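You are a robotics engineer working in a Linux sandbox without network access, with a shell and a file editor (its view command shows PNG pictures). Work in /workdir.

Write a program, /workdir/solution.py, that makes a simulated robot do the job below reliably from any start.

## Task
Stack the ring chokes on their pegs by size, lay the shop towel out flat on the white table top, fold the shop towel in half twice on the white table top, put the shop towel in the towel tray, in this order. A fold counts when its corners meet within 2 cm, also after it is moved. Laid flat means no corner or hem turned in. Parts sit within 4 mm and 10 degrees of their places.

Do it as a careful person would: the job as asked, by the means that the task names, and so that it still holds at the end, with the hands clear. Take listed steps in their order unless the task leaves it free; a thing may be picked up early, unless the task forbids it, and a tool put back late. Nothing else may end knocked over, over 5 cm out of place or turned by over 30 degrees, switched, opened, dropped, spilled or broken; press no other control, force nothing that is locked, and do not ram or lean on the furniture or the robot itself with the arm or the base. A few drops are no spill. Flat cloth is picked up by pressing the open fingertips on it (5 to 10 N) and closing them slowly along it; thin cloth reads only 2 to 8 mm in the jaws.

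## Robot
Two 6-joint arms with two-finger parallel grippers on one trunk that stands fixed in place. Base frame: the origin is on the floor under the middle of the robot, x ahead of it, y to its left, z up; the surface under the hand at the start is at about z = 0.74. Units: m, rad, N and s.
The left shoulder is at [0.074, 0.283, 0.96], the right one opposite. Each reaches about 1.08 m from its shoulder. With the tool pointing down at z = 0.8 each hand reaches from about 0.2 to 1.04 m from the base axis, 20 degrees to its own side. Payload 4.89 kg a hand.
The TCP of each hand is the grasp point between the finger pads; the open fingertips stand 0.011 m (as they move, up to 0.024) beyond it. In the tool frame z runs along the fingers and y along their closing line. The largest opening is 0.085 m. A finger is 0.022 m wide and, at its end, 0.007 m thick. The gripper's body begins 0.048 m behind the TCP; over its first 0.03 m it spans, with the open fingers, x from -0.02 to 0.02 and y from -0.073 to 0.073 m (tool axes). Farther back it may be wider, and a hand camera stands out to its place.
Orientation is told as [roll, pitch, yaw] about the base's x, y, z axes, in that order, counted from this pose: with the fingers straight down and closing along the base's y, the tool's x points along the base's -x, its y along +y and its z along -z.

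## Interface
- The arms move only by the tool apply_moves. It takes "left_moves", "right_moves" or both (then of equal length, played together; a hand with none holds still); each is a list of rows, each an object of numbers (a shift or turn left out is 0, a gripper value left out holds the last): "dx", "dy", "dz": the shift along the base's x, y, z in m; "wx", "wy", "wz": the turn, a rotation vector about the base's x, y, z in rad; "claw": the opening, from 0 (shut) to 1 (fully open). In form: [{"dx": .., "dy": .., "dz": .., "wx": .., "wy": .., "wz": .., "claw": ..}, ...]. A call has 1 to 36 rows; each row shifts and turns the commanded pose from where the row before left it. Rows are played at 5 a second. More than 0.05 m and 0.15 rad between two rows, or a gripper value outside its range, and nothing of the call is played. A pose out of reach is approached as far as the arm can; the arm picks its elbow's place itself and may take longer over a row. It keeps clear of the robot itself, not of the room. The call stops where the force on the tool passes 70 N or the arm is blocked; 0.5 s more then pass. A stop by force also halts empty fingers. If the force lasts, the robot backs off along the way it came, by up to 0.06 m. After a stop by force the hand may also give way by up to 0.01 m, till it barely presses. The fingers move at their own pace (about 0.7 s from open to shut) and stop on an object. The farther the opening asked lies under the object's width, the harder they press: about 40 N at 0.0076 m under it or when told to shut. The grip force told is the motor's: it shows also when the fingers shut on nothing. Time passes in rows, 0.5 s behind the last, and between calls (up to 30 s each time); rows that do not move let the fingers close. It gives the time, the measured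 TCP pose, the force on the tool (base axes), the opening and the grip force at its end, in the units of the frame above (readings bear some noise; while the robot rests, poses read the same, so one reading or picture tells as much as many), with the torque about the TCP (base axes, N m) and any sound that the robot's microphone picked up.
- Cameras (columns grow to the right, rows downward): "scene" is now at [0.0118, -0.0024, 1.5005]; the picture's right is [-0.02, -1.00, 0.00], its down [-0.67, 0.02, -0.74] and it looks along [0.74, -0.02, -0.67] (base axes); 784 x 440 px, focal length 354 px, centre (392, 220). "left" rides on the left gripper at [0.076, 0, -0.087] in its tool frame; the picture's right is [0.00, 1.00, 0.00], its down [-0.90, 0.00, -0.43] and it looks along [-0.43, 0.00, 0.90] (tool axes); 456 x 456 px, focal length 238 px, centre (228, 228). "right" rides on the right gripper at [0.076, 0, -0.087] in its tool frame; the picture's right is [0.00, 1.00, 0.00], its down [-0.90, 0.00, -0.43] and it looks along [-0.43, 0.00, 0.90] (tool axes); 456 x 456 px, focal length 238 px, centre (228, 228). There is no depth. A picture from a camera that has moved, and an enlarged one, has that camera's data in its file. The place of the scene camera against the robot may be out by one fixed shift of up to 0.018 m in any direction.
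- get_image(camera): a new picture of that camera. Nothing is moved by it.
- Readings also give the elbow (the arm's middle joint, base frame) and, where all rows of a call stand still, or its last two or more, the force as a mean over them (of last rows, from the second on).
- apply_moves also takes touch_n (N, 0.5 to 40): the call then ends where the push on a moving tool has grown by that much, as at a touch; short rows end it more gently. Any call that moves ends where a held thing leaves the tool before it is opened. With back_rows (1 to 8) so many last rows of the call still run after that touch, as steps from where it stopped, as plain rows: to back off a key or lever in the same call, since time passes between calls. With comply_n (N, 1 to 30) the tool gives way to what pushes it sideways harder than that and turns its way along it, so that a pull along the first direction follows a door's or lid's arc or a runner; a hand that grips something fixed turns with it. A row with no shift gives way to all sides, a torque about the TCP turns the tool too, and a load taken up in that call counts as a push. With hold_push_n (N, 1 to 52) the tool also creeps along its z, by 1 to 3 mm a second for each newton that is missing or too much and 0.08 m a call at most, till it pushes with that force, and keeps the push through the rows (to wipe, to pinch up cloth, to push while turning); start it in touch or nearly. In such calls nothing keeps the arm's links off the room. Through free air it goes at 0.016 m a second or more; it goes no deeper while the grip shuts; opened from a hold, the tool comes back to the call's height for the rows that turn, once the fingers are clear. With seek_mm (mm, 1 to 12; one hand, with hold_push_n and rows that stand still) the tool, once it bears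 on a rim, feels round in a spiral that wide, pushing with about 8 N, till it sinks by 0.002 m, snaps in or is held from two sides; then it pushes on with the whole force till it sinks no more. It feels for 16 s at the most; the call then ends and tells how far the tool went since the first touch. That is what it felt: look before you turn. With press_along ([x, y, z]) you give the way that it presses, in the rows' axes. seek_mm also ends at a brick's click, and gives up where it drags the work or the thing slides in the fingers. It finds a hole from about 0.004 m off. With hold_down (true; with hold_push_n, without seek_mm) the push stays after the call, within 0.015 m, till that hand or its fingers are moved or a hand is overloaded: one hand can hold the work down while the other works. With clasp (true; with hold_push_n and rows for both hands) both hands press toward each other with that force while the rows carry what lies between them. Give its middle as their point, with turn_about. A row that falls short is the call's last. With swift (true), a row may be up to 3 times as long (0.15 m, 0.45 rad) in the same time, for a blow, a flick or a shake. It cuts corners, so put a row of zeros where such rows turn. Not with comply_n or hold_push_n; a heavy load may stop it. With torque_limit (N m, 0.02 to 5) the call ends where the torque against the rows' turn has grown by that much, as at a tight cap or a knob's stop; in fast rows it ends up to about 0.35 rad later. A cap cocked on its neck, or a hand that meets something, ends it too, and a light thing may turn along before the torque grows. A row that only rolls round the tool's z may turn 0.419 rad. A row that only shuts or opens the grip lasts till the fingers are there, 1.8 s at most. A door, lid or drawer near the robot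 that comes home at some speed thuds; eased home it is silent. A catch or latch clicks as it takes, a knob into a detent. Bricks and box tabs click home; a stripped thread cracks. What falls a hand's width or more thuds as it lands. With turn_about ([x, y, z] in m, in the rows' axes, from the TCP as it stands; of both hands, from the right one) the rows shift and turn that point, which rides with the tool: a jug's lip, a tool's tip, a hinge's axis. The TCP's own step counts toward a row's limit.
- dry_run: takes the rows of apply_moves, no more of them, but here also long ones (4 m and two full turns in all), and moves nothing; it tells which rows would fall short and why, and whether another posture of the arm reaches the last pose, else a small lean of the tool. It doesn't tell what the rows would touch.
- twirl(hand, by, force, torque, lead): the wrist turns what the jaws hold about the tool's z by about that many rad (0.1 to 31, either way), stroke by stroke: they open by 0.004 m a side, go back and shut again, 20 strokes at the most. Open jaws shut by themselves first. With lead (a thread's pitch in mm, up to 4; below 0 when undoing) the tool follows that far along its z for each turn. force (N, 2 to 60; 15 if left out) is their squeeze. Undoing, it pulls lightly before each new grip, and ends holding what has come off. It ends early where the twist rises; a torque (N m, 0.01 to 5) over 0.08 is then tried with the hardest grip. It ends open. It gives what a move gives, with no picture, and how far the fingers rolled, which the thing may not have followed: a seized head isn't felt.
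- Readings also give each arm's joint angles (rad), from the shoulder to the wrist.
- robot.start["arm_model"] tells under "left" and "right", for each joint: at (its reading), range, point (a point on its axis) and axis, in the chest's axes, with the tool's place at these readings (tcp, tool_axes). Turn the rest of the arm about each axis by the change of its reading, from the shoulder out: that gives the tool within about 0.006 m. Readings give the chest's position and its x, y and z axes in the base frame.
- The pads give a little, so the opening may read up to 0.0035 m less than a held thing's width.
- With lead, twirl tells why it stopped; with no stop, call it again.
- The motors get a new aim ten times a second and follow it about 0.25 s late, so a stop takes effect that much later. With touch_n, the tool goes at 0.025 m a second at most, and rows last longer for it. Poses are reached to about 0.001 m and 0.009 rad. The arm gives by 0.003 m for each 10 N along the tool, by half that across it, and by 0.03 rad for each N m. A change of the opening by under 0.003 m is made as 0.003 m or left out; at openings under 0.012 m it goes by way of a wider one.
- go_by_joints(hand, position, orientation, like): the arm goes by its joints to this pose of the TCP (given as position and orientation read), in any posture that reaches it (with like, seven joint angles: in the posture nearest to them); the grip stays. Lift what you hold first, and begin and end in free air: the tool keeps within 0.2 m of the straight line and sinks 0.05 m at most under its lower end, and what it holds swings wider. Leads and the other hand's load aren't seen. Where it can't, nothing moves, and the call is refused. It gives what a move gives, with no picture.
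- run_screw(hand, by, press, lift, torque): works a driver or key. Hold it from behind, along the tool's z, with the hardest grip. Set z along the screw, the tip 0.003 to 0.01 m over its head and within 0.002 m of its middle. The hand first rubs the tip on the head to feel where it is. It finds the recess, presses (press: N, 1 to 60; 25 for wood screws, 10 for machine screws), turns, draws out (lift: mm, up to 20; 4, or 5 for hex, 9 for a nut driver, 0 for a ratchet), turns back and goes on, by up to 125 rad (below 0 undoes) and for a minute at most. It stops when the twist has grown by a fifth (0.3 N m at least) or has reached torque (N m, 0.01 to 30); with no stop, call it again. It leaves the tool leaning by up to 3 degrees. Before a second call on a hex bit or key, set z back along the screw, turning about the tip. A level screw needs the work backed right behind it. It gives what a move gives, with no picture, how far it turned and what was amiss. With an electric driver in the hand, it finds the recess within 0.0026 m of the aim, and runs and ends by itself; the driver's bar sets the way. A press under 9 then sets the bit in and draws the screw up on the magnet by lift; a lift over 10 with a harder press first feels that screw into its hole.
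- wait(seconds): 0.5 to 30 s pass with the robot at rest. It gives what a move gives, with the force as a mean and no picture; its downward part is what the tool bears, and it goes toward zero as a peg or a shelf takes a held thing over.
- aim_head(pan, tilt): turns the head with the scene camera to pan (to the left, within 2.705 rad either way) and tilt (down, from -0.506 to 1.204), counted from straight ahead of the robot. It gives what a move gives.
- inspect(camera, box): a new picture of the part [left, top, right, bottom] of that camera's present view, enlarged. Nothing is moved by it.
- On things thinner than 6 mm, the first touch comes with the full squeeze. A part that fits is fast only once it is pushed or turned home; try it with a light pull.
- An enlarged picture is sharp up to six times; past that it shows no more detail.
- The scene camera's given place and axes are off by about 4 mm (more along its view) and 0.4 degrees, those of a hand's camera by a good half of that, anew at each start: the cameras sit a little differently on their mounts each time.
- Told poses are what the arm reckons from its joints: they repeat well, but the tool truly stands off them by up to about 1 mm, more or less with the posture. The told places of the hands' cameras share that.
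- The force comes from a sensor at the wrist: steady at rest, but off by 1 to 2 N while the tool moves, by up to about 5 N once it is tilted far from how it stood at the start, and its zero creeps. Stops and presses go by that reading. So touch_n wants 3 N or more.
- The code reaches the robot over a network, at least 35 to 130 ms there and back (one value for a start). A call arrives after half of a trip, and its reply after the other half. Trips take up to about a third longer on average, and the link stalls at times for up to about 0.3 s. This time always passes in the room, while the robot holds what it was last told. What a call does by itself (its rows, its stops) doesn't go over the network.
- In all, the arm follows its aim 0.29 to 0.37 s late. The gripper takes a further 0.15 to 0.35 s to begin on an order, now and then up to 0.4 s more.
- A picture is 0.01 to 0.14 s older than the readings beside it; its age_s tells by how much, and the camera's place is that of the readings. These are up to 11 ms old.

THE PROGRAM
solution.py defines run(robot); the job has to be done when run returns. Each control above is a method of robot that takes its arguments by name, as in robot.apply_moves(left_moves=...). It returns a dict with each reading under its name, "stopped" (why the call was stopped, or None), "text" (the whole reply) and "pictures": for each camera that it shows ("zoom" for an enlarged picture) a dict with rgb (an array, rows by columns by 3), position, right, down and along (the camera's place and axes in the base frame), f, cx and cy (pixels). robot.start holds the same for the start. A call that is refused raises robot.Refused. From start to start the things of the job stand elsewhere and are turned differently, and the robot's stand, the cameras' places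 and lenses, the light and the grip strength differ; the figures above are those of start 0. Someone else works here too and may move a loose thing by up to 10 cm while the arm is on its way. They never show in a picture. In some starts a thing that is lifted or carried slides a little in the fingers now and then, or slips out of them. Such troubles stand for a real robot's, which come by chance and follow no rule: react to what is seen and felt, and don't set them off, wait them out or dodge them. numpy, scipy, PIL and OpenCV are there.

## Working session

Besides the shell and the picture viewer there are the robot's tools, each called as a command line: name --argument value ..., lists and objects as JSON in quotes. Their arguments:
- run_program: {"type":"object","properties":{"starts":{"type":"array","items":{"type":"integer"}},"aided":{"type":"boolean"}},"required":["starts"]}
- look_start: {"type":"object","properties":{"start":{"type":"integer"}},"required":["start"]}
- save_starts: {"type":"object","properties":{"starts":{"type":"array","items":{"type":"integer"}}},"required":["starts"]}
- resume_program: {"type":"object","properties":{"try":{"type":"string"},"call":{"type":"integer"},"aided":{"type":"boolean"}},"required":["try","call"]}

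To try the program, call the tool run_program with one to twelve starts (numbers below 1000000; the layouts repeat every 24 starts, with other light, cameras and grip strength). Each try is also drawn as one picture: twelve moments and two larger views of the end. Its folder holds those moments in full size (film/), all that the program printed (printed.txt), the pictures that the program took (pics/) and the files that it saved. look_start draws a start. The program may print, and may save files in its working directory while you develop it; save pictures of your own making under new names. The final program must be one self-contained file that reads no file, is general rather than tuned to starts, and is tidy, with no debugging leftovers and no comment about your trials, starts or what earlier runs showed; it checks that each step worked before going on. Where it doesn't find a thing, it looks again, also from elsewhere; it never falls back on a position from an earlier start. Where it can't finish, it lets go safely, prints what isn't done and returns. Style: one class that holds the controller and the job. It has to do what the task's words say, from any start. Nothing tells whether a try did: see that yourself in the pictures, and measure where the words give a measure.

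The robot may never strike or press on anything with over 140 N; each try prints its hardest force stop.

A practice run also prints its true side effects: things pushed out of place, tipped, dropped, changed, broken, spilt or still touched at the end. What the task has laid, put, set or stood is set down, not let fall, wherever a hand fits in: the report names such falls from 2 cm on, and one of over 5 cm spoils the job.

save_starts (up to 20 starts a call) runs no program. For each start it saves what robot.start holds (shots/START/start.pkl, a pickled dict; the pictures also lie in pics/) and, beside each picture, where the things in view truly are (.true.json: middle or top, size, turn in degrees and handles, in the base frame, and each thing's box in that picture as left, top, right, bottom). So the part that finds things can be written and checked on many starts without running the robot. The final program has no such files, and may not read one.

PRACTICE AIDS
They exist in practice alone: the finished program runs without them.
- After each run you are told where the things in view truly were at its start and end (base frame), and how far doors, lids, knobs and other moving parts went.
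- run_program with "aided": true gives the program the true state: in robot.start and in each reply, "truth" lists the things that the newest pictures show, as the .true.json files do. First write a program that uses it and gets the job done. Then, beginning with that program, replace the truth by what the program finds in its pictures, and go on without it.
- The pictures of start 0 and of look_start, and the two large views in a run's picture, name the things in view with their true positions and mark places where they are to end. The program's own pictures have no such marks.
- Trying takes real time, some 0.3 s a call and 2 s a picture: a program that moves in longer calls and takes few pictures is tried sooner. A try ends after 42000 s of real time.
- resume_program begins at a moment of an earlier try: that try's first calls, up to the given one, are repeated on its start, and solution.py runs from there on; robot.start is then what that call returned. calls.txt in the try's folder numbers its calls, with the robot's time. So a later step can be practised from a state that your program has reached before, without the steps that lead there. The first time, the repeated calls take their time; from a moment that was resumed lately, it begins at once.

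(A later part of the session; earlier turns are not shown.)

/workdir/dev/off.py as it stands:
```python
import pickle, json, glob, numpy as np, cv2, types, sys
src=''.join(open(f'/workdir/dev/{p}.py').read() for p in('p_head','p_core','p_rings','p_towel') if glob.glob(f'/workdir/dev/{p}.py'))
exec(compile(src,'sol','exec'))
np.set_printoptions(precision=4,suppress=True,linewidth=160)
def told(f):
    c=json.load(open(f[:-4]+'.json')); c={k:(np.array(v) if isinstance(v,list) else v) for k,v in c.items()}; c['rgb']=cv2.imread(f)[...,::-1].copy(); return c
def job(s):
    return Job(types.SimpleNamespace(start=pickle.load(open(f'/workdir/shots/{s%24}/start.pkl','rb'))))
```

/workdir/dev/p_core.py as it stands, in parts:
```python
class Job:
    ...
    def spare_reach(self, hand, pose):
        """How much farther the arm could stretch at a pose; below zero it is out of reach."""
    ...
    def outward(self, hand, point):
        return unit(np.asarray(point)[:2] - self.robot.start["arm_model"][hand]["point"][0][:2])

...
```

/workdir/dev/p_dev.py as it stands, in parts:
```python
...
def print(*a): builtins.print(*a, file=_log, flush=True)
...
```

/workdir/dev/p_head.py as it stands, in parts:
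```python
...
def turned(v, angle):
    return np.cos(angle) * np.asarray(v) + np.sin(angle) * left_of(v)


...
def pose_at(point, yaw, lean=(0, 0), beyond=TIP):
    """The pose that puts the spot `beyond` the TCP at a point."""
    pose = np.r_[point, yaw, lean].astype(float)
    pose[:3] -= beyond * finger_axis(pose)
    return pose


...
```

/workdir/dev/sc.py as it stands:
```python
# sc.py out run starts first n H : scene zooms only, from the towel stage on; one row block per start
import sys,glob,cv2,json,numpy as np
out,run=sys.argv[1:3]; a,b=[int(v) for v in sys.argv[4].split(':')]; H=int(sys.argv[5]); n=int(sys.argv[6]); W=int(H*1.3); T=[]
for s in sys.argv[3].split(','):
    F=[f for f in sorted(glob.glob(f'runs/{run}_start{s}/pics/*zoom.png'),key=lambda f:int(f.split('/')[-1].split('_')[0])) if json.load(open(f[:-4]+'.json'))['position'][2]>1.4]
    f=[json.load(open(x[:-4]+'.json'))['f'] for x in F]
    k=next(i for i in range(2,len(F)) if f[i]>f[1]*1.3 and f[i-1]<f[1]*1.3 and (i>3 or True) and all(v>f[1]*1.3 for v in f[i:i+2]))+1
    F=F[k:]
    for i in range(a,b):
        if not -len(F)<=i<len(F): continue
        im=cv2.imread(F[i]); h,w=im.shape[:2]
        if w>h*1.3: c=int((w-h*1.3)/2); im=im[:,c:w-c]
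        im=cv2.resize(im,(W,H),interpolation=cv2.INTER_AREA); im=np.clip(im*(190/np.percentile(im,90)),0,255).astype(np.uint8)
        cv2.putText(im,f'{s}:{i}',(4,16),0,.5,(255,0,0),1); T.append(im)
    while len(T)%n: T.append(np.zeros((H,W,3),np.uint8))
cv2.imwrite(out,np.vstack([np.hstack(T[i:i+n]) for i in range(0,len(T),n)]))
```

View /workdir/dev/v.png

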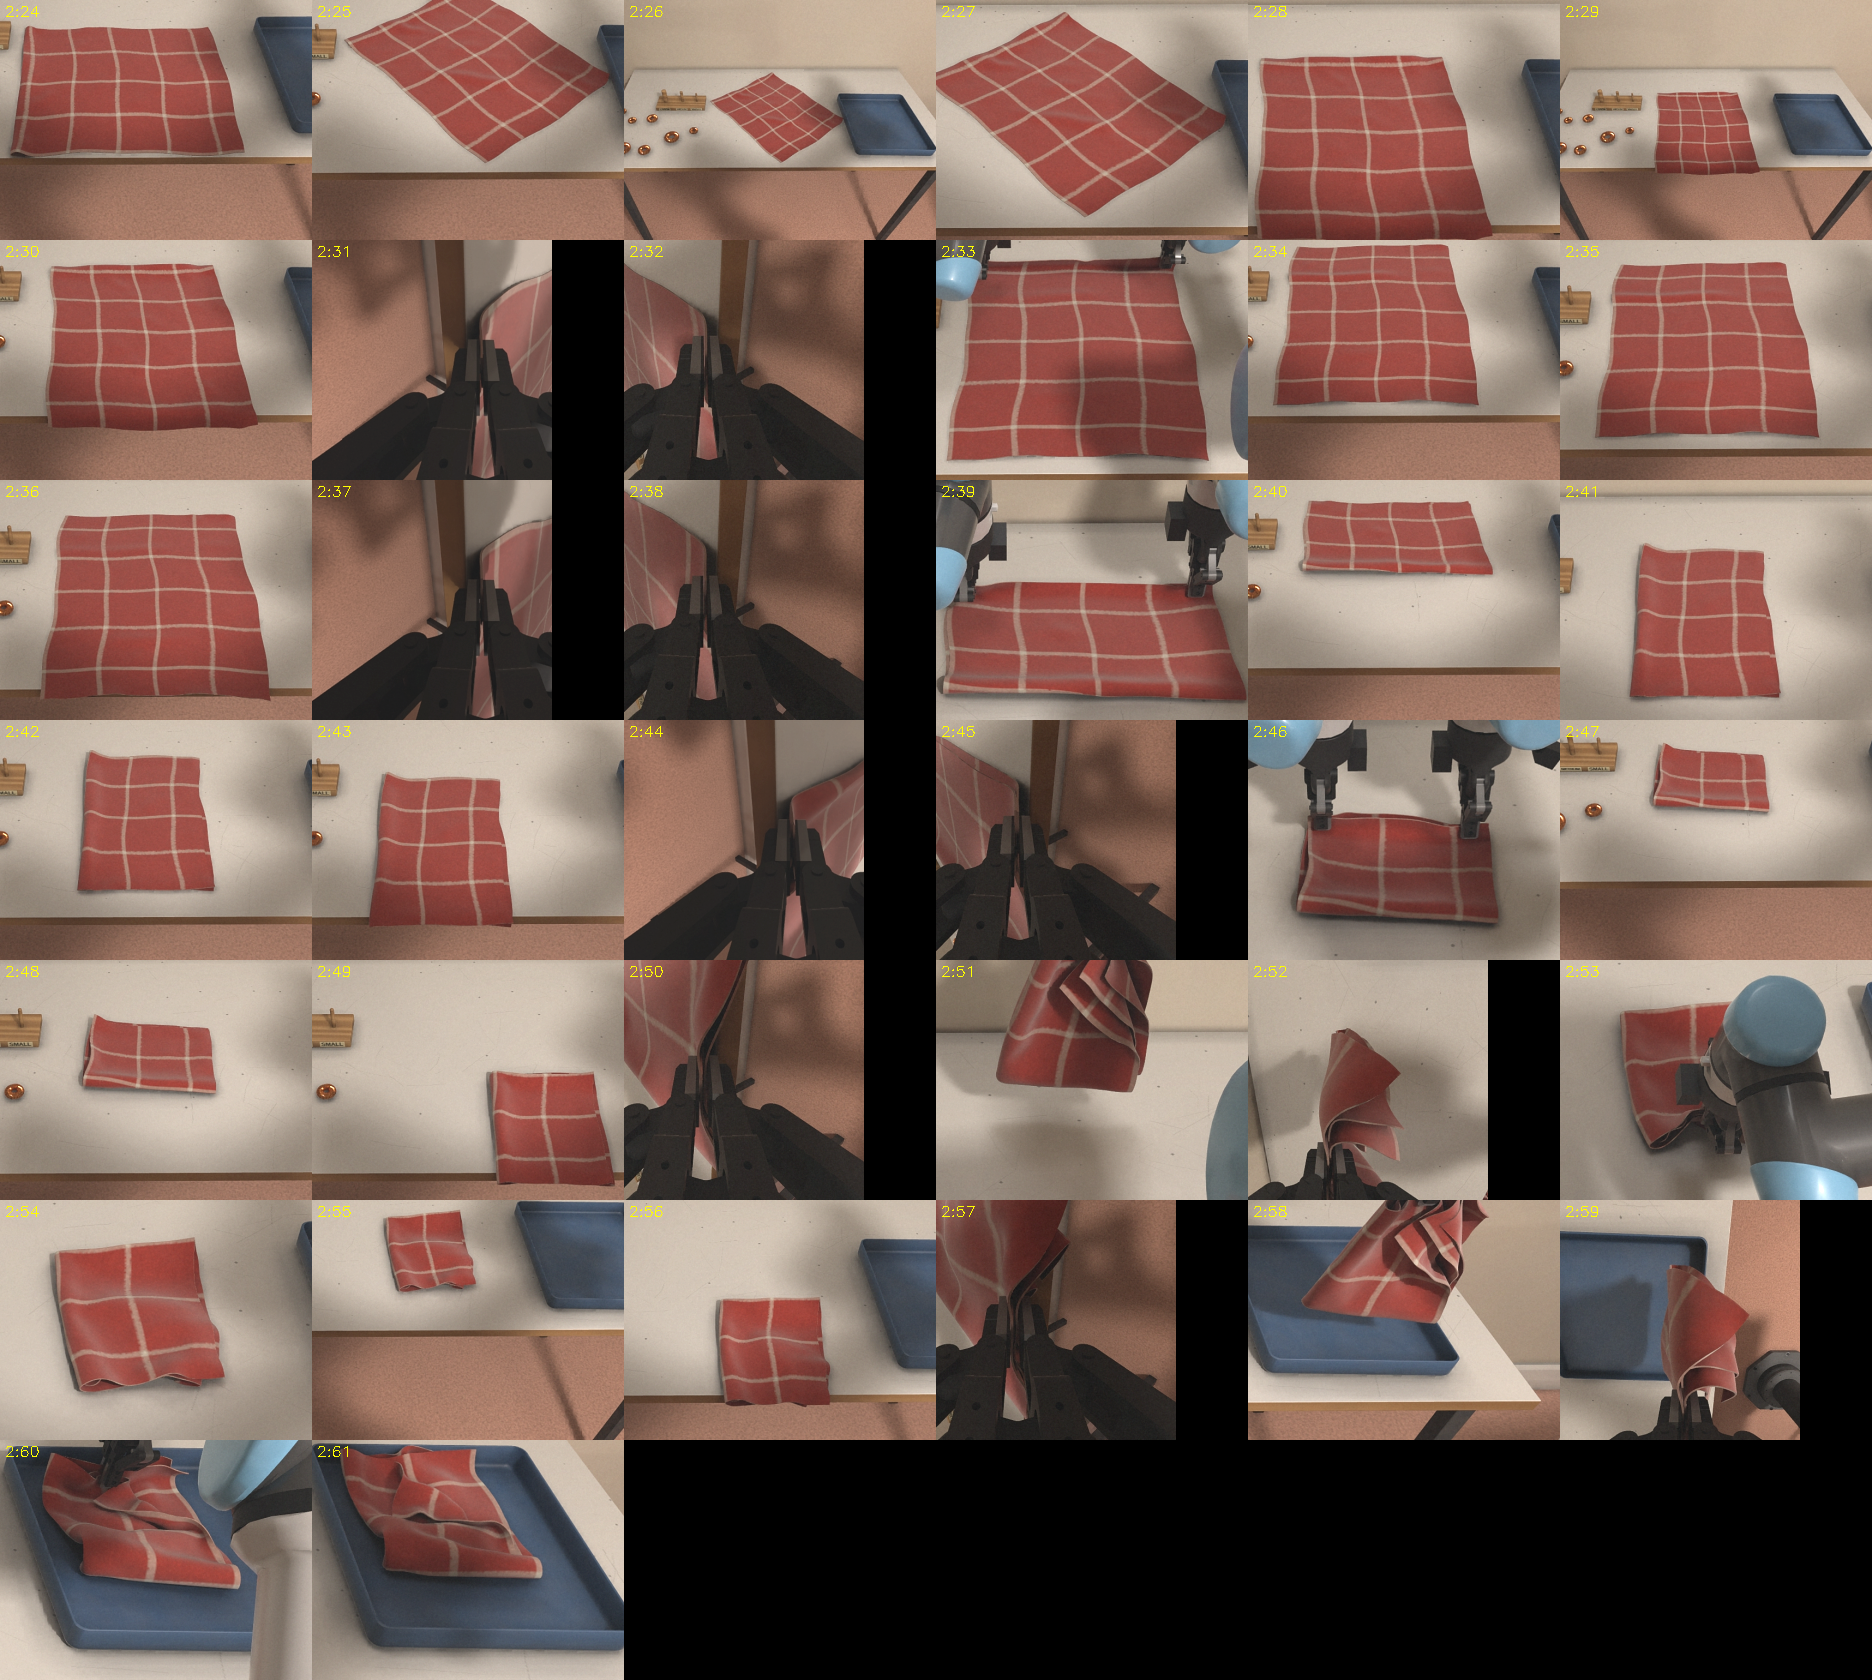

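```bash
cd /workdir/dev; cat > t13.py <<'E'
from off import *
j=job(0); m=j.robot.start['arm_model']['left']
for k in m: print(k, np.round(np.array(m[k]),3).tolist())
# minimal lean (outward) for tips
for z in (0.765,0.80,0.85,0.92,0.96):
    print('z',z)
    for y in (-0.42,-0.44,-0.48,-0.52,-0.56,-0.60):
        row=[]
        for x in (0.66,0.68,0.72,0.76,0.80,0.82,0.84,0.86):
            best='  - '
            for a in np.arange(0,1.7,0.05):
                tip=np.array([x,y,z]); 
                ok=False
                for d in np.arange(-0.5,0.51,0.1):
                    p=pose_at(tip,0,a*turned(j.outward('left',tip),d))
                    if j.spare_reach('left',p)>0: ok=True;break
                if ok: best=f'{a:4.2f}'; break
            row.append(best)
        print(' y',y,' '.join(row))
E
python3 t13.py; cat kin.py | head -60; for i in $(seq 0 23); do python3 - <<E
import json,glob
f=sorted(glob.glob('/workdir/shots/$i/pics/*scene*.true.json'))[0]
T=json.load(open(f)); T=T if isinstance(T,list) else T.get('things',T)
print($i,[{k:v for k,v in t.items() if k in('centre','top','middle','turn','size','turn_deg')} for t in T if 'tray' in t['name']])
E
done
```

```text
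at [-0.101, 0.325, 0.0, 1.535, 1.86, 1.57, -0.102]
range [[-2.967, 2.967], [-1.658, 1.955], [0.0, 0.0], [0.035, 2.862], [-1.152, 4.765], [-2.967, 2.967], [-3.054, 3.054]]
point [[0.06, 0.42, 0.0], [0.074, 0.283, 0.0], [0.074, 0.283, 0.0], [0.196, 0.427, 0.403], [0.57, 0.465, 0.291], [0.582, 0.338, 0.291], [0.682, 0.349, 0.191]]
axis [[0.0, 0.0, -1.0], [-0.101, 0.995, 0.0], [0.0, 0.0, 0.0], [-0.101, 0.995, 0.0], [0.101, -0.995, 0.0], [0.995, 0.101, 0.0], [-0.0, 0.0, 1.0]]
import pickle, numpy as np, json
from scipy.spatial.transform import Rotation as Rot
def cam(f):
    c=json.load(open(f)); return {k:(np.array(v) if isinstance(v,list) else v) for k,v in c.items()}
def ray(c,u,v):
    d=c['along']+c['right']*(u-c['cx'])/c['f']+c['down']*(v-c['cy'])/c['f']; return d/np.linalg.norm(d)
def plane(c,u,v,z):
    d=ray(c,u,v); return c['position']+d*(z-c['position'][2])/d[2]
def tri(obs):
    A=np.zeros((3,3));b=np.zeros(3)
    for c,u,v in obs:
        d=ray(c,u,v);M=np.eye(3)-np.outer(d,d);A+=M;b+=M@c['position']
    return np.linalg.solve(A,b)
if __name__=='__main__':
    P='runs/003_start0/pics/'
    z=cam(P+'001_zoom.json'); a=cam(P+'004_left.json'); b=cam(P+'006_left.json')
    s=456/500
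    for nm,zt,zb,at,bt,ab,bb in [('L',(362,163),(380,240),(324,291),(840-500,392),(314,258),(823-500,331)),('M',(485,171),(497,237),(237,286),(735-500,384),(238,257),(738-500,330)),('S',(590,180),(597,235),(168,280),(651-500,374),(178,258),(667-500,331))]:
        print(nm,tri([(z,*zt),(a,at[0]*s,at[1]*s),(b,bt[0]*s,bt[1]*s)]),tri([(a,at[0]*s,at[1]*s),(b,bt[0]*s,bt[1]*s)]),tri([(z,*zb),(a,ab[0]*s,ab[1]*s),(b,bb[0]*s,bb[1]*s)]))
    for u,v in [(333,201),(660,196),(655,279),(309,285)]: print(plane(z,u,v,0.76))
    allr=[]
    for s in range(24):
        t=json.load(open(f'shots/{s}/pics/000_scene.true.json'))['things']
        R=np.array([x['centre'][:2]+[x['size'][0]/2] for x in t if 'choke' in x['name']])
        D=np.linalg.norm(R[:,None,:2]-R[None,:,:2],axis=2)-R[:,None,2]-R[None,:,2]+np.eye(len(R))*9
        d=pickle.load(open(f'shots/{s}/start.pkl','rb'))
        print(s,'x',R[:,0].min(),R[:,0].max(),'y',R[:,1].min(),R[:,1].max(),'gap %.3f'%D.min(),'reach %.3f'%np.linalg.norm(R[:,:2]-[.06,.42],axis=1).max(),{x['size'][0] for x in t if 'choke' in x['name']},max(x['tilt'] for x in t if 'choke' in x['name']),d['left_position'],d['right_position'],d['pictures']['scene']['f'],d['pictures']['left']['f'],d['pictures']['scene']['position'])
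0 [{'top': [0.795, -0.535, 0.744], 'size': [0.258, 0.298]}]
1 [{'top': [0.795, -0.535, 0.744], 'size': [0.258, 0.298]}]
2 [{'top': [0.795, -0.535, 0.744], 'size': [0.258, 0.298]}, {'centre': [0.795, -0.535, 0.757], 'size': [0.27, 0.31, 0.035]}]
3 [{'top': [0.795, -0.535, 0.744], 'size': [0.258, 0.298]}]
4 [{'top': [0.795, -0.535, 0.744], 'size': [0.258, 0.298]}, {'centre': [0.795, -0.535, 0.757], 'size': [0.27, 0.31, 0.035]}]
5 [{'top': [0.795, -0.535, 0.744], 'size': [0.258, 0.298]}]
6 [{'top': [0.795, -0.535, 0.744], 'size': [0.258, 0.298]}]
7 [{'top': [0.795, -0.535, 0.744], 'size': [0.258, 0.298]}]
8 [{'top': [0.795, -0.535, 0.744], 'size': [0.258, 0.298]}]
9 [{'top': [0.795, -0.535, 0.744], 'size': [0.258, 0.298]}, {'centre': [0.795, -0.535, 0.757], 'size': [0.27, 0.31, 0.035]}]
10 [{'top': [0.795, -0.535, 0.744], 'size': [0.258, 0.298]}, {'centre': [0.795, -0.535, 0.757], 'size': [0.27, 0.31, 0.035]}]
11 [{'top': [0.795, -0.535, 0.744], 'size': [0.258, 0.298]}]
12 [{'top': [0.795, -0.535, 0.744], 'size': [0.258, 0.298]}]
13 [{'top': [0.795, -0.535, 0.744], 'size': [0.258, 0.298]}, {'centre': [0.795, -0.535, 0.757], 'size': [0.27, 0.31, 0.035]}]
14 [{'top': [0.795, -0.535, 0.744], 'size': [0.258, 0.298]}]
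15 [{'top': [0.795, -0.485, 0.744], 'size': [0.258, 0.298]}]
16 [{'top': [0.795, -0.535, 0.744], 'size': [0.258, 0.298]}]
17 [{'top': [0.795, -0.485, 0.744], 'size': [0.258, 0.298]}, {'centre': [0.795, -0.485, 0.757], 'size': [0.27, 0.31, 0.035]}]
18 [{'top': [0.795, -0.535, 0.744], 'size': [0.258, 0.298]}, {'centre': [0.795, -0.535, 0.757], 'size': [0.27, 0.31, 0.035]}]
19 [{'top': [0.795, -0.535, 0.744], 'size': [0.258, 0.298]}]
20 [{'top': [0.795, -0.535, 0.744], 'size': [0.258, 0.298]}, {'centre': [0.795, -0.535, 0.757], 'size': [0.27, 0.31, 0.035]}]
21 [{'top': [0.795, -0.535, 0.744], 'size': [0.258, 0.298]}]
22 [{'top': [0.795, -0.535, 0.744], 'size': [0.258, 0.298]}, {'centre': [0.795, -0.535, 0.757], 'size': [0.27, 0.31, 0.035]}]
23 [{'top': [0.795, -0.485, 0.744], 'size': [0.258, 0.298]}]Traceback (most recent call last):
    return bound(*args, **kwds)
numpy._core._exceptions._UFuncOutputCastingError: Cannot cast ufunc 'multiply' output from dtype('float64') to dtype('bool') with casting rule 'same_kind'

During handling of the above exception, another exception occurred:

Traceback (most recent call last):
  File "/workdir/dev/t13.py", line 3, in <module>
    for k in m: print(k, np.round(np.array(m[k]),3).tolist())
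                         ~~~~~~~~^^^^^^^^^^^^^^^^^^
numpy._core._exceptions._UFuncOutputCastingError: Cannot cast ufunc 'multiply' output from dtype('float64') to dtype('bool') with casting rule 'same_kind'
```

```bash
cd /workdir/dev; sed -i 's/^for k in m: .*/print(m)/' t13.py; python3 t13.py; python3 - <<E
import json
T=json.load(open('/workdir/shots/2/pics/000_scene.true.json'))
for t in T['things']:
    if 'choke' not in t['name']: print(t)
print({k:v for k,v in T.items() if k!='things'})
E
```

```text
{'at': [-0.1014, 0.32498, 0.0, 1.53467, 1.86017, 1.57045, -0.10158], 'range': [[-2.96706, 2.96706], [-1.65806, 1.95477], [0.0, 0.0], [0.03491, 2.86234], [-1.15192, 4.76475], [-2.96706, 2.96706], [-3.05433, 3.05433]], 'point': [[0.06, 0.42, 0.0], [0.074, 0.2827, 0.0], [0.074, 0.2827, 0.0], [0.1957, 0.4268, 0.4027], [0.5696, 0.4648, 0.291], [0.5824, 0.3385, 0.291], [0.682, 0.3486, 0.1911]], 'axis': [[0.0, 0.0, -1.0], [-0.1013, 0.9949, 0.0], [0.0, 0.0, 0.0], [-0.1013, 0.9949, 0.0], [0.1013, -0.9949, 0.0], [0.9949, 0.1013, 0.0004], [-0.0004, 0.0004, 1.0]], 'slides': [False, False, False, False, False, False, False], 'tcp': [0.682, 0.3485, 0.049], 'tool_axes': [[-1.0, 0.0002, -0.0004], [0.0002, 1.0, -0.0004], [0.0004, -0.0004, -1.0]]}
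z 0.765
 y -0.42 0.50 0.55 0.70   -    -    -    -    - 
 y -0.44 0.60 0.65 0.85   -    -    -    -    - 
 y -0.48 0.85   -    -    -    -    -    -    - 
 y -0.52   -    -    -    -    -    -    -    - 
 y -0.56   -    -    -    -    -    -    -    - 
 y -0.6   -    -    -    -    -    -    -    - 
z 0.8
 y -0.42 0.50 0.55 0.70 0.95   -    -    -    - 
 y -0.44 0.60 0.65 0.85   -    -    -    -    - 
 y -0.48 0.80 0.95   -    -    -    -    -    - 
 y -0.52   -    -    -    -    -    -    -    - 
 y -0.56   -    -    -    -    -    -    -    - 
 y -0.6   -    -    -    -    -    -    -    - 
z 0.85
 y -0.42 0.50 0.55 0.70 0.90   -    -    -    - 
 y -0.44 0.60 0.65 0.80   -    -    -    -    - 
 y -0.48 0.80 0.90   -    -    -    -    -    - 
 y -0.52   -    -    -    -    -    -    -    - 
 y -0.56   -    -    -    -    -    -    -    - 
 y -0.6   -    -    -    -    -    -    -    - 
z 0.92
 y -0.42 0.55 0.60 0.75 0.90   -    -    -    - 
 y -0.44 0.65 0.70 0.85   -    -    -    -    - 
 y -0.48 0.80 0.90   -    -    -    -    -    - 
 y -0.52   -    -    -    -    -    -    -    - 
 y -0.56   -    -    -    -    -    -    -    - 
 y -0.6   -    -    -    -    -    -    -    - 
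z 0.96
 y -0.42 0.60 0.65 0.75 0.95   -    -    -    - 
 y -0.44 0.65 0.70 0.85 1.20   -    -    -    - 
 y -0.48 0.85 0.95   -    -    -    -    -    - 
 y -0.52   -    -    -    -    -    -    -    - 
 y -0.56   -    -    -    -    -    -    -    - 
 y -0.6   -    -    -    -    -    -    -    - 
{'name': 'shop towel', 'centre': [0.798, -0.127, 0.746], 'corners': [[0.95, -0.015, 0.756], [0.637, 0.004, 0.743], [0.644, -0.256, 0.741], [0.972, -0.247, 0.742]], 'top_z': 0.764, 'own_corners': [[0.622, -0.022, 0.741], [0.644, -0.256, 0.741], [0.972, -0.247, 0.742], [0.957, -0.028, 0.741]], 'lies_open': 0.45, 'box': [367, 186, 440, 255]}
{'name': 'white table top', 'top': [0.89, -0.13, 0.74], 'size': [1.28, 0.58], 'yaw': -90.0}
{'name': 'towel tray', 'top': [0.795, -0.535, 0.744], 'size': [0.258, 0.298], 'yaw': -90.0}
{'name': 'towel tray', 'centre': [0.795, -0.535, 0.757], 'size': [0.27, 0.31, 0.035], 'yaw': -90.0, 'tilt': 0, 'foot_top_z': [0.74, 0.775], 'box': [457, 178, 554, 240]}
{'time_s': 0.0}
```

```bash
cd /workdir/dev; cat > t14.py <<'E'
from off import *
j=job(0)
def need(h,tip):
    for a in np.arange(0,1.5,0.03):
        if j.spare_reach(h,pose_at(tip,0,(a,0)))>0: return f'{a:4.2f}'
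    return '  - '
for y in (-0.25,-0.2,-0.15,-0.1,-0.05,0,0.08):
    print(y,[need('left',np.array([x,y,z])) for x,z in((.97,.95),(.935,.92),(.9,.9),(.86,.76),(.82,.76),(.75,.76))])
print([need('left',np.array([x,.08,.75])) for x in np.arange(.98,1.11,.01)])
print([need('left',np.array([x,.08,.79])) for x in np.arange(.98,1.11,.01)])
E
python3 t14.py; cat mock.py t10.py; python3 sc.py v.png 017 0,3,6 0:12 200 6 2>&1 || (cd ..; python3 dev/sc.py dev/v.png 017 0,3,6 0:18 200 6)
```

```text
-0.25 ['  - ', '  - ', '  - ', '  - ', '0.57', '0.24']
-0.2 ['  - ', '  - ', '0.81', '0.51', '0.33', '0.06']
-0.15 ['  - ', '0.78', '0.57', '0.30', '0.15', '0.00']
-0.1 ['0.78', '0.57', '0.39', '0.15', '0.00', '0.00']
-0.05 ['0.60', '0.42', '0.27', '0.03', '0.00', '0.00']
0 ['0.48', '0.33', '0.18', '0.00', '0.00', '0.00']
0.08 ['0.33', '0.18', '0.06', '0.00', '0.00', '0.00']
['0.27', '0.30', '0.36', '0.39', '0.45', '0.48', '0.54', '0.63', '0.69', '0.78', '0.99', '  - ', '  - ', '  - ']
['0.27', '0.30', '0.36', '0.39', '0.45', '0.48', '0.54', '0.60', '0.66', '0.75', '0.87', '  - ', '  - ', '  - ']
# kinematic mock to shake out exceptions and signs
from off import *
import builtins
class Mock:
    class Refused(Exception): pass
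    def __init__(s, n=0):
        s.start = pickle.load(open(f'/workdir/shots/{n}/start.pkl','rb')); s.st = {k:v for k,v in s.start.items() if k not in('pictures','arm_model')}; s.n=0; s.truth=None; s.verbose=True
    def apply_moves(s, **k):
        s.n+=1; st=dict(s.st); st['stopped']=None; st['text']=''
        L=[len(k[h+'_moves']) for h in HANDS if h+'_moves' in k]; assert len(set(L))==1 and 1<=L[0]<=36, L
        for h in HANDS:
            for r in k.get(h+'_moves',[]):
                d=np.array([r.get(a,0) for a in ROW_KEYS]); assert np.linalg.norm(d[:3])<=.05 and np.linalg.norm(d[3:])<=.15,d
                st[h+'_position']=np.array(st[h+'_position'])+d[:3]
                st[h+'_orientation']=(Rotation.from_rotvec(d[3:])*Rotation.from_euler('xyz',st[h+'_orientation'])).as_euler('xyz')
                if 'claw' in r: assert 0<=r['claw']<=1; st[h+'_gripper_width']=max(.002,r['claw']*.085)
        sp=gap(st['left_position'][:2],st['right_position'][:2]); T=3.0*(sp>.3)*(sp<.5)
        st['left_force']=[0,-T,0]; st['right_force']=[0,T,0]
        st['t']+=L[0]*.2+.6; s.st=st; return st
def fake(corners):
    cell=.001; mid=np.mean(corners,axis=0); steps=np.arange(-310,311)*cell
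    xy=np.stack(np.meshgrid(steps,steps,indexing='ij'),-1)+mid
    m=np.zeros(xy.shape[:2],np.uint8); cv2.fillPoly(m,[np.round((np.array(corners)-xy[0,0])/cell)[:,::-1].astype(np.int32)],1)
    col=np.zeros(xy.shape[:2]+(3,),np.float32); col[m>0]=(.6,.02,0)
    return Job.towel_in(SimpleNamespace(xy=xy,cell=cell,colours=col))
def rect(x0,x1,y0,y1): return [(x0,y1),(x0,y0),(x1,y0),(x1,y1)]
def mkjob(n=0):
    j=Job(Mock(n)); j.P={}; j.table=np.array([[.6,-.77],[1.18,.51]])
    j.board=SimpleNamespace(middle=np.array([.92,.235]),across=np.array([1.,0]),half=np.array([.04,.1]))
    j.vs_towel=j.vs_points=lambda *a:''
    j.state=lambda hs:' '.join(f"{h[0]}:{np.round(j.tip(h)*1000).astype(int).tolist()} yaw{j.pose(h)[3]:.2f} lean{np.round(j.pose(h)[4:],2)}" for h in hs)
    j.look_around=lambda *a,**k:None
    mv=j.move
    def move(paths,**k):
        r=mv(paths,**k)
        if j.robot.verbose: print('     >',j.state(paths))
        return r
    j.move=move
    return j
TRAY=SimpleNamespace(middle=np.array([.795,-.535]),along=np.array([1.,0]),corners=np.array(rect(.64,.95,-.67,-.40)),half=np.array([.155,.135]))
from mock import *
j=mkjob(); j.park(); j.tray=TRAY; j.edge=j.felt_edge=.59; j.robot.n=0; j.P=dict(passes=2)
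def seq(*T):
    T=list(T); j.see_towel=lambda *a:fake(T.pop(0))
seq([(.67,-.12),(.777,-.345),(1.07,-.196),(.963,0)],rect(.70,.93,-.25,.08),rect(.57,.80,-.25,.08),rect(.605,1.06,-.24,.1)); print('F'); t=j.lay_flat()
seq(rect(.605,1.06,-.24,.1),rect(.57,1.025,-.24,.1)); print('fold1'); j.fold(t.sides[[3,1]],.002)
t=fake(rect(.795,1.025,-.24,.1)); print('turn'); j.turn_towel(t,j.facing(t,1),.035)
seq(rect(.64,.98,-.19,.04),rect(.57,.91,-.13,.1)); print('fold2'); j.fold([.34,.34],.004)
seq(rect(.735,.91,-.13,.1),rect(.57,.8,-.28,-.11)); print('tray'); t=j.bring_end_over(np.array([0,-1]),.004); j.put_in_tray(t,TRAY.middle)
print(j.now['t'])
Traceback (most recent call last):
  File "/workdir/dev/sc.py", line 7, in <module>
    k=next(i for i in range(2,len(F)) if f[i]>f[1]*1.3 and f[i-1]<f[1]*1.3 and (i>3 or True) and all(v>f[1]*1.3 for v in f[i:i+2]))+1
      ~~~~^^^^^^^^^^^^^^^^^^^^^^^^^^^^^^^^^^^^^^^^^^^^^^^^^^^^^^^^^^^^^^^^^^^^^^^^^^^^^^^^^^^^^^^^^^^^^^^^^^^^^^^^^^^^^^^^^^^^^^^^^
StopIteration
```

View /workdir/dev/v.png

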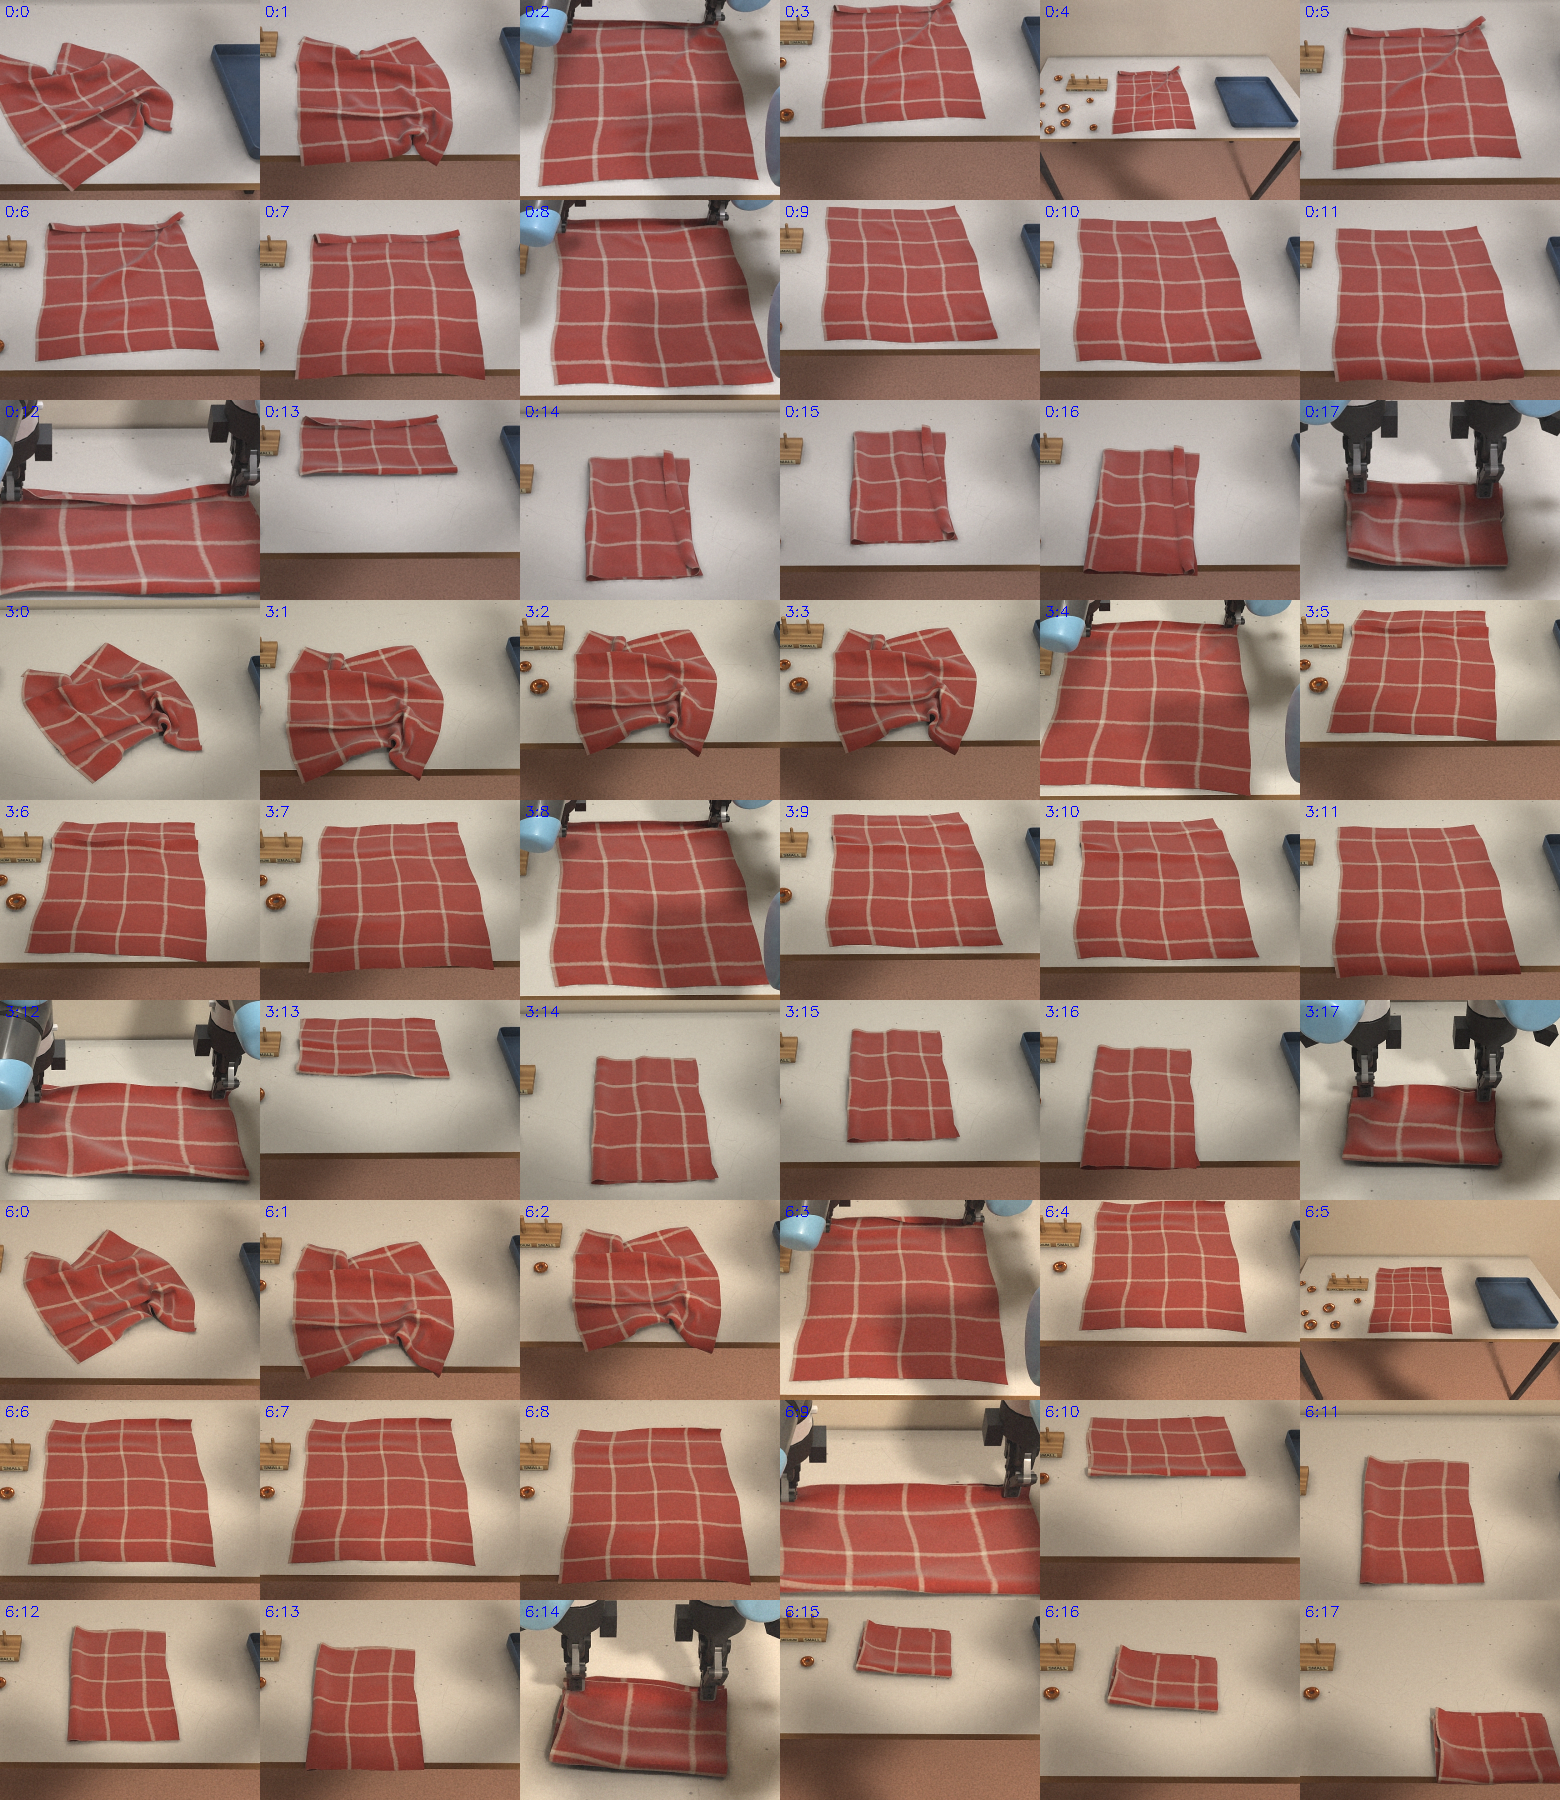

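```bash
cd /workdir; grep -vE "^  (press|slid)" runs/017_start0/log.txt | cut -c1-230 | head -40; python3 dev/sc.py dev/v.png 017 0 7:14 420 3
```

```text
({}, [((0, -1), 0.5, 1), ((-1, 0), 0.5, 1)])
  felt 0.5912 0.5878 [2.3 1.4 0.6]
edge 0.5877500000000001 [ 0.7831 -0.5328] [0.1671 0.1405] t75 n38  166.8321647644043
  shape [ -85. -117. -104. -122.] 0.491 [9. 4. 0. 1.] 33 open 0.46 true-seen [[0,-27,0],[4,-2,0],[-13,9,0],[-7,-7,0]]
  ends [ 585.  -83.  712. -254.] open 0.63 true-seen [[0,-1,-3],[6,-1,0],[-7,-15,0],[-1,4,0]]
  ends [ 564.   47.  574. -170.] open 0.69 true-seen [[4,2,-9],[19,-6,-21],[-23,-11,0],[-28,17,0]]
  take t126 n61 l:w1.9 [593,47,749] lean0.95 r:w1.9 [592,-170,748] lean0.95 open 0.69 maxgap 460 [[929,96,741],[572,65,763],[580,-203,751],[928,-209,741]]
  taut 0.2953 1.5 -0.2
  hang t141 n67 l:w1.9 [542,80,1211] lean0.01 r:w1.9 [543,-216,1210] lean0.00
  laid t147 n69 l:w1.9 [1034,80,749] lean0.51 r:w1.9 [1034,-215,750] lean0.31 open 0.92 maxgap 561 [[608,110,741],[1021,97,772],[1046,-241,757],[619,-243,741]]
  shape [ 11.   6.   0. -18.] 0.947 [ 3.  0. inf  2.] 46 open 0.89 true-seen [[0,2,0],[2,0,0],[-37,2,16],[-52,-8,22]]
  ends [ 610.   82.  632. -229.] open 0.89 true-seen [[-1,1,0],[3,-1,0],[-38,1,16],[-52,-8,22]]
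  ends [ 568.   78.  565. -227.] open 0.93 true-seen [[1,1,-3],[9,-4,-10],[-33,4,10],[-50,-11,15]]
  take t180 n89 l:w1.9 [593,78,748] lean0.95 r:w1.9 [593,-227,748] lean0.96 open 0.93 maxgap 549 [[575,97,760],[950,70,756],[983,-270,751],[574,-249,762]]
  taut 0.3138 1.4 -0.1
  hang t192 n95 l:w1.9 [543,79,1210] lean0.00 r:w1.6 [543,-235,1212] lean0.00
  laid t199 n97 l:w1.9 [1033,80,750] lean0.51 r:w1.6 [1033,-234,750] lean0.29 open 0.95 maxgap 554 [[1023,99,769],[610,75,741],[615,-276,741],[1027,-255,773]]
  shape [10.  6.  8.  4.] 1.052 [0. 3. 0. 5.] 19 open 1.0 true-seen [[0,1,0],[3,-1,0],[-2,3,5],[2,4,0]]
FLAT t207 n101  open 1.0 maxgap 587 [[1072,93,741],[611,75,741],[615,-276,741],[1070,-256,746]]
  ends [ 610.   55.  608. -255.] open 1.0 true-seen [[-1,0,0],[3,-1,0],[-3,3,5],[2,4,0]]
  ends [ 564.   54.  566. -250.] open 1.0 true-seen [[5,1,-9],[13,-6,-13],[-3,3,5],[3,4,0]]
  take t233 n115 l:w1.9 [593,53,748] lean0.95 r:w8.8 [593,-250,748] lean0.95 open 0.97 maxgap 570 [[1027,95,741],[572,66,763],[578,-256,764],[1025,-256,746]]
  bite 24 [1000.   71.]
  bite 19 [1011. -238.]
  over t239 n117 l:w1.6 [1000,72,753] lean0.35 r:w8.3 [1010,-238,752] lean0.18 open 0.49 maxgap 350 [[1034,94,741],[991,84,777],[1010,-245,775],[1025,-256,746]]
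F1 t253 n121  open 0.49 maxgap 354 [[1034,94,741],[985,81,781],[1006,-259,758],[1025,-256,743]] top 0.781
T1 t275 n128  open 0.49 maxgap 351 [[1000,-204,741],[986,-142,775],[651,-163,762],[650,-186,744]] top 0.775
  ends [ 636.    6.  644. -164.] open 0.49 true-seen [[13,-188,21],[3,-2,3],[7,0,0],[-13,-160,34]]
  ends [ 567.   55.  562. -114.] open 0.49 true-seen [[-3,-188,8],[9,-2,-8],[7,-1,0],[-23,-158,34]]
  take t302 n142 l:w2.9 [592,55,748] lean0.95 r:w3.2 [592,-115,748] lean0.96 open 0.48 maxgap 347 [[914,-182,741],[903,-117,772],[572,-124,764],[573,-134,761]]
  bite 22 [904.  26.]
  bite 22 [ 888. -153.]
  over t307 n144 l:w2.9 [903,24,755] lean0.06 r:w3.5 [888,-150,756] lean0.01 open 0.24 maxgap 47 [[931,-181,741],[923,-183,743],[889,-160,781],[887,-170,780]]
F2 t317 n148  open 0.25 maxgap 29 [[931,-181,741],[923,-183,745],[932,-155,747],[914,-173,760]] top 0.77
  end [ 847. -171.] -1.556 open 0.25 maxgap 29 [[931,-181,741],[923,-183,745],[932,-155,747],[914,-173,760]] [[774, 37], [755, -170], [940, -173], [953, 31]]
  end [ 557. -185.] 0.084 open 0.25 maxgap 28 [[563,-275,728],[559,-266,735],[585,-275,746],[564,-257,753]] [[564, -102], [550, -267], [784, -281], [793, -105]]
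  end [ 567. -190.] -0.026 open 0.25 maxgap 30 [[576,-280,738],[573,-272,745],[602,-278,747],[581,-261,759]] [[565, -106], [570, -274], [800, -270], [795, -93]]
  take t366 n169 r:w4.5 [592,-190,749] lean0.96 open 0.24 maxgap 33 [[575,-280,742],[573,-271,749],[606,-274,745],[580,-257,753]]
  hang t370 n172 r:w4.5 [704,-198,1015] lean0.01 open 0.08 maxgap 67 [[743,-263,1012],[744,-259,1017],[743,-261,987],[746,-196,992]]
  over t376 n174 r:w4.5 [911,-198,759] lean0.00 open 0.19 maxgap 75 [[931,-274,750],[936,-263,747],[908,-261,741],[909,-202,741]]
```

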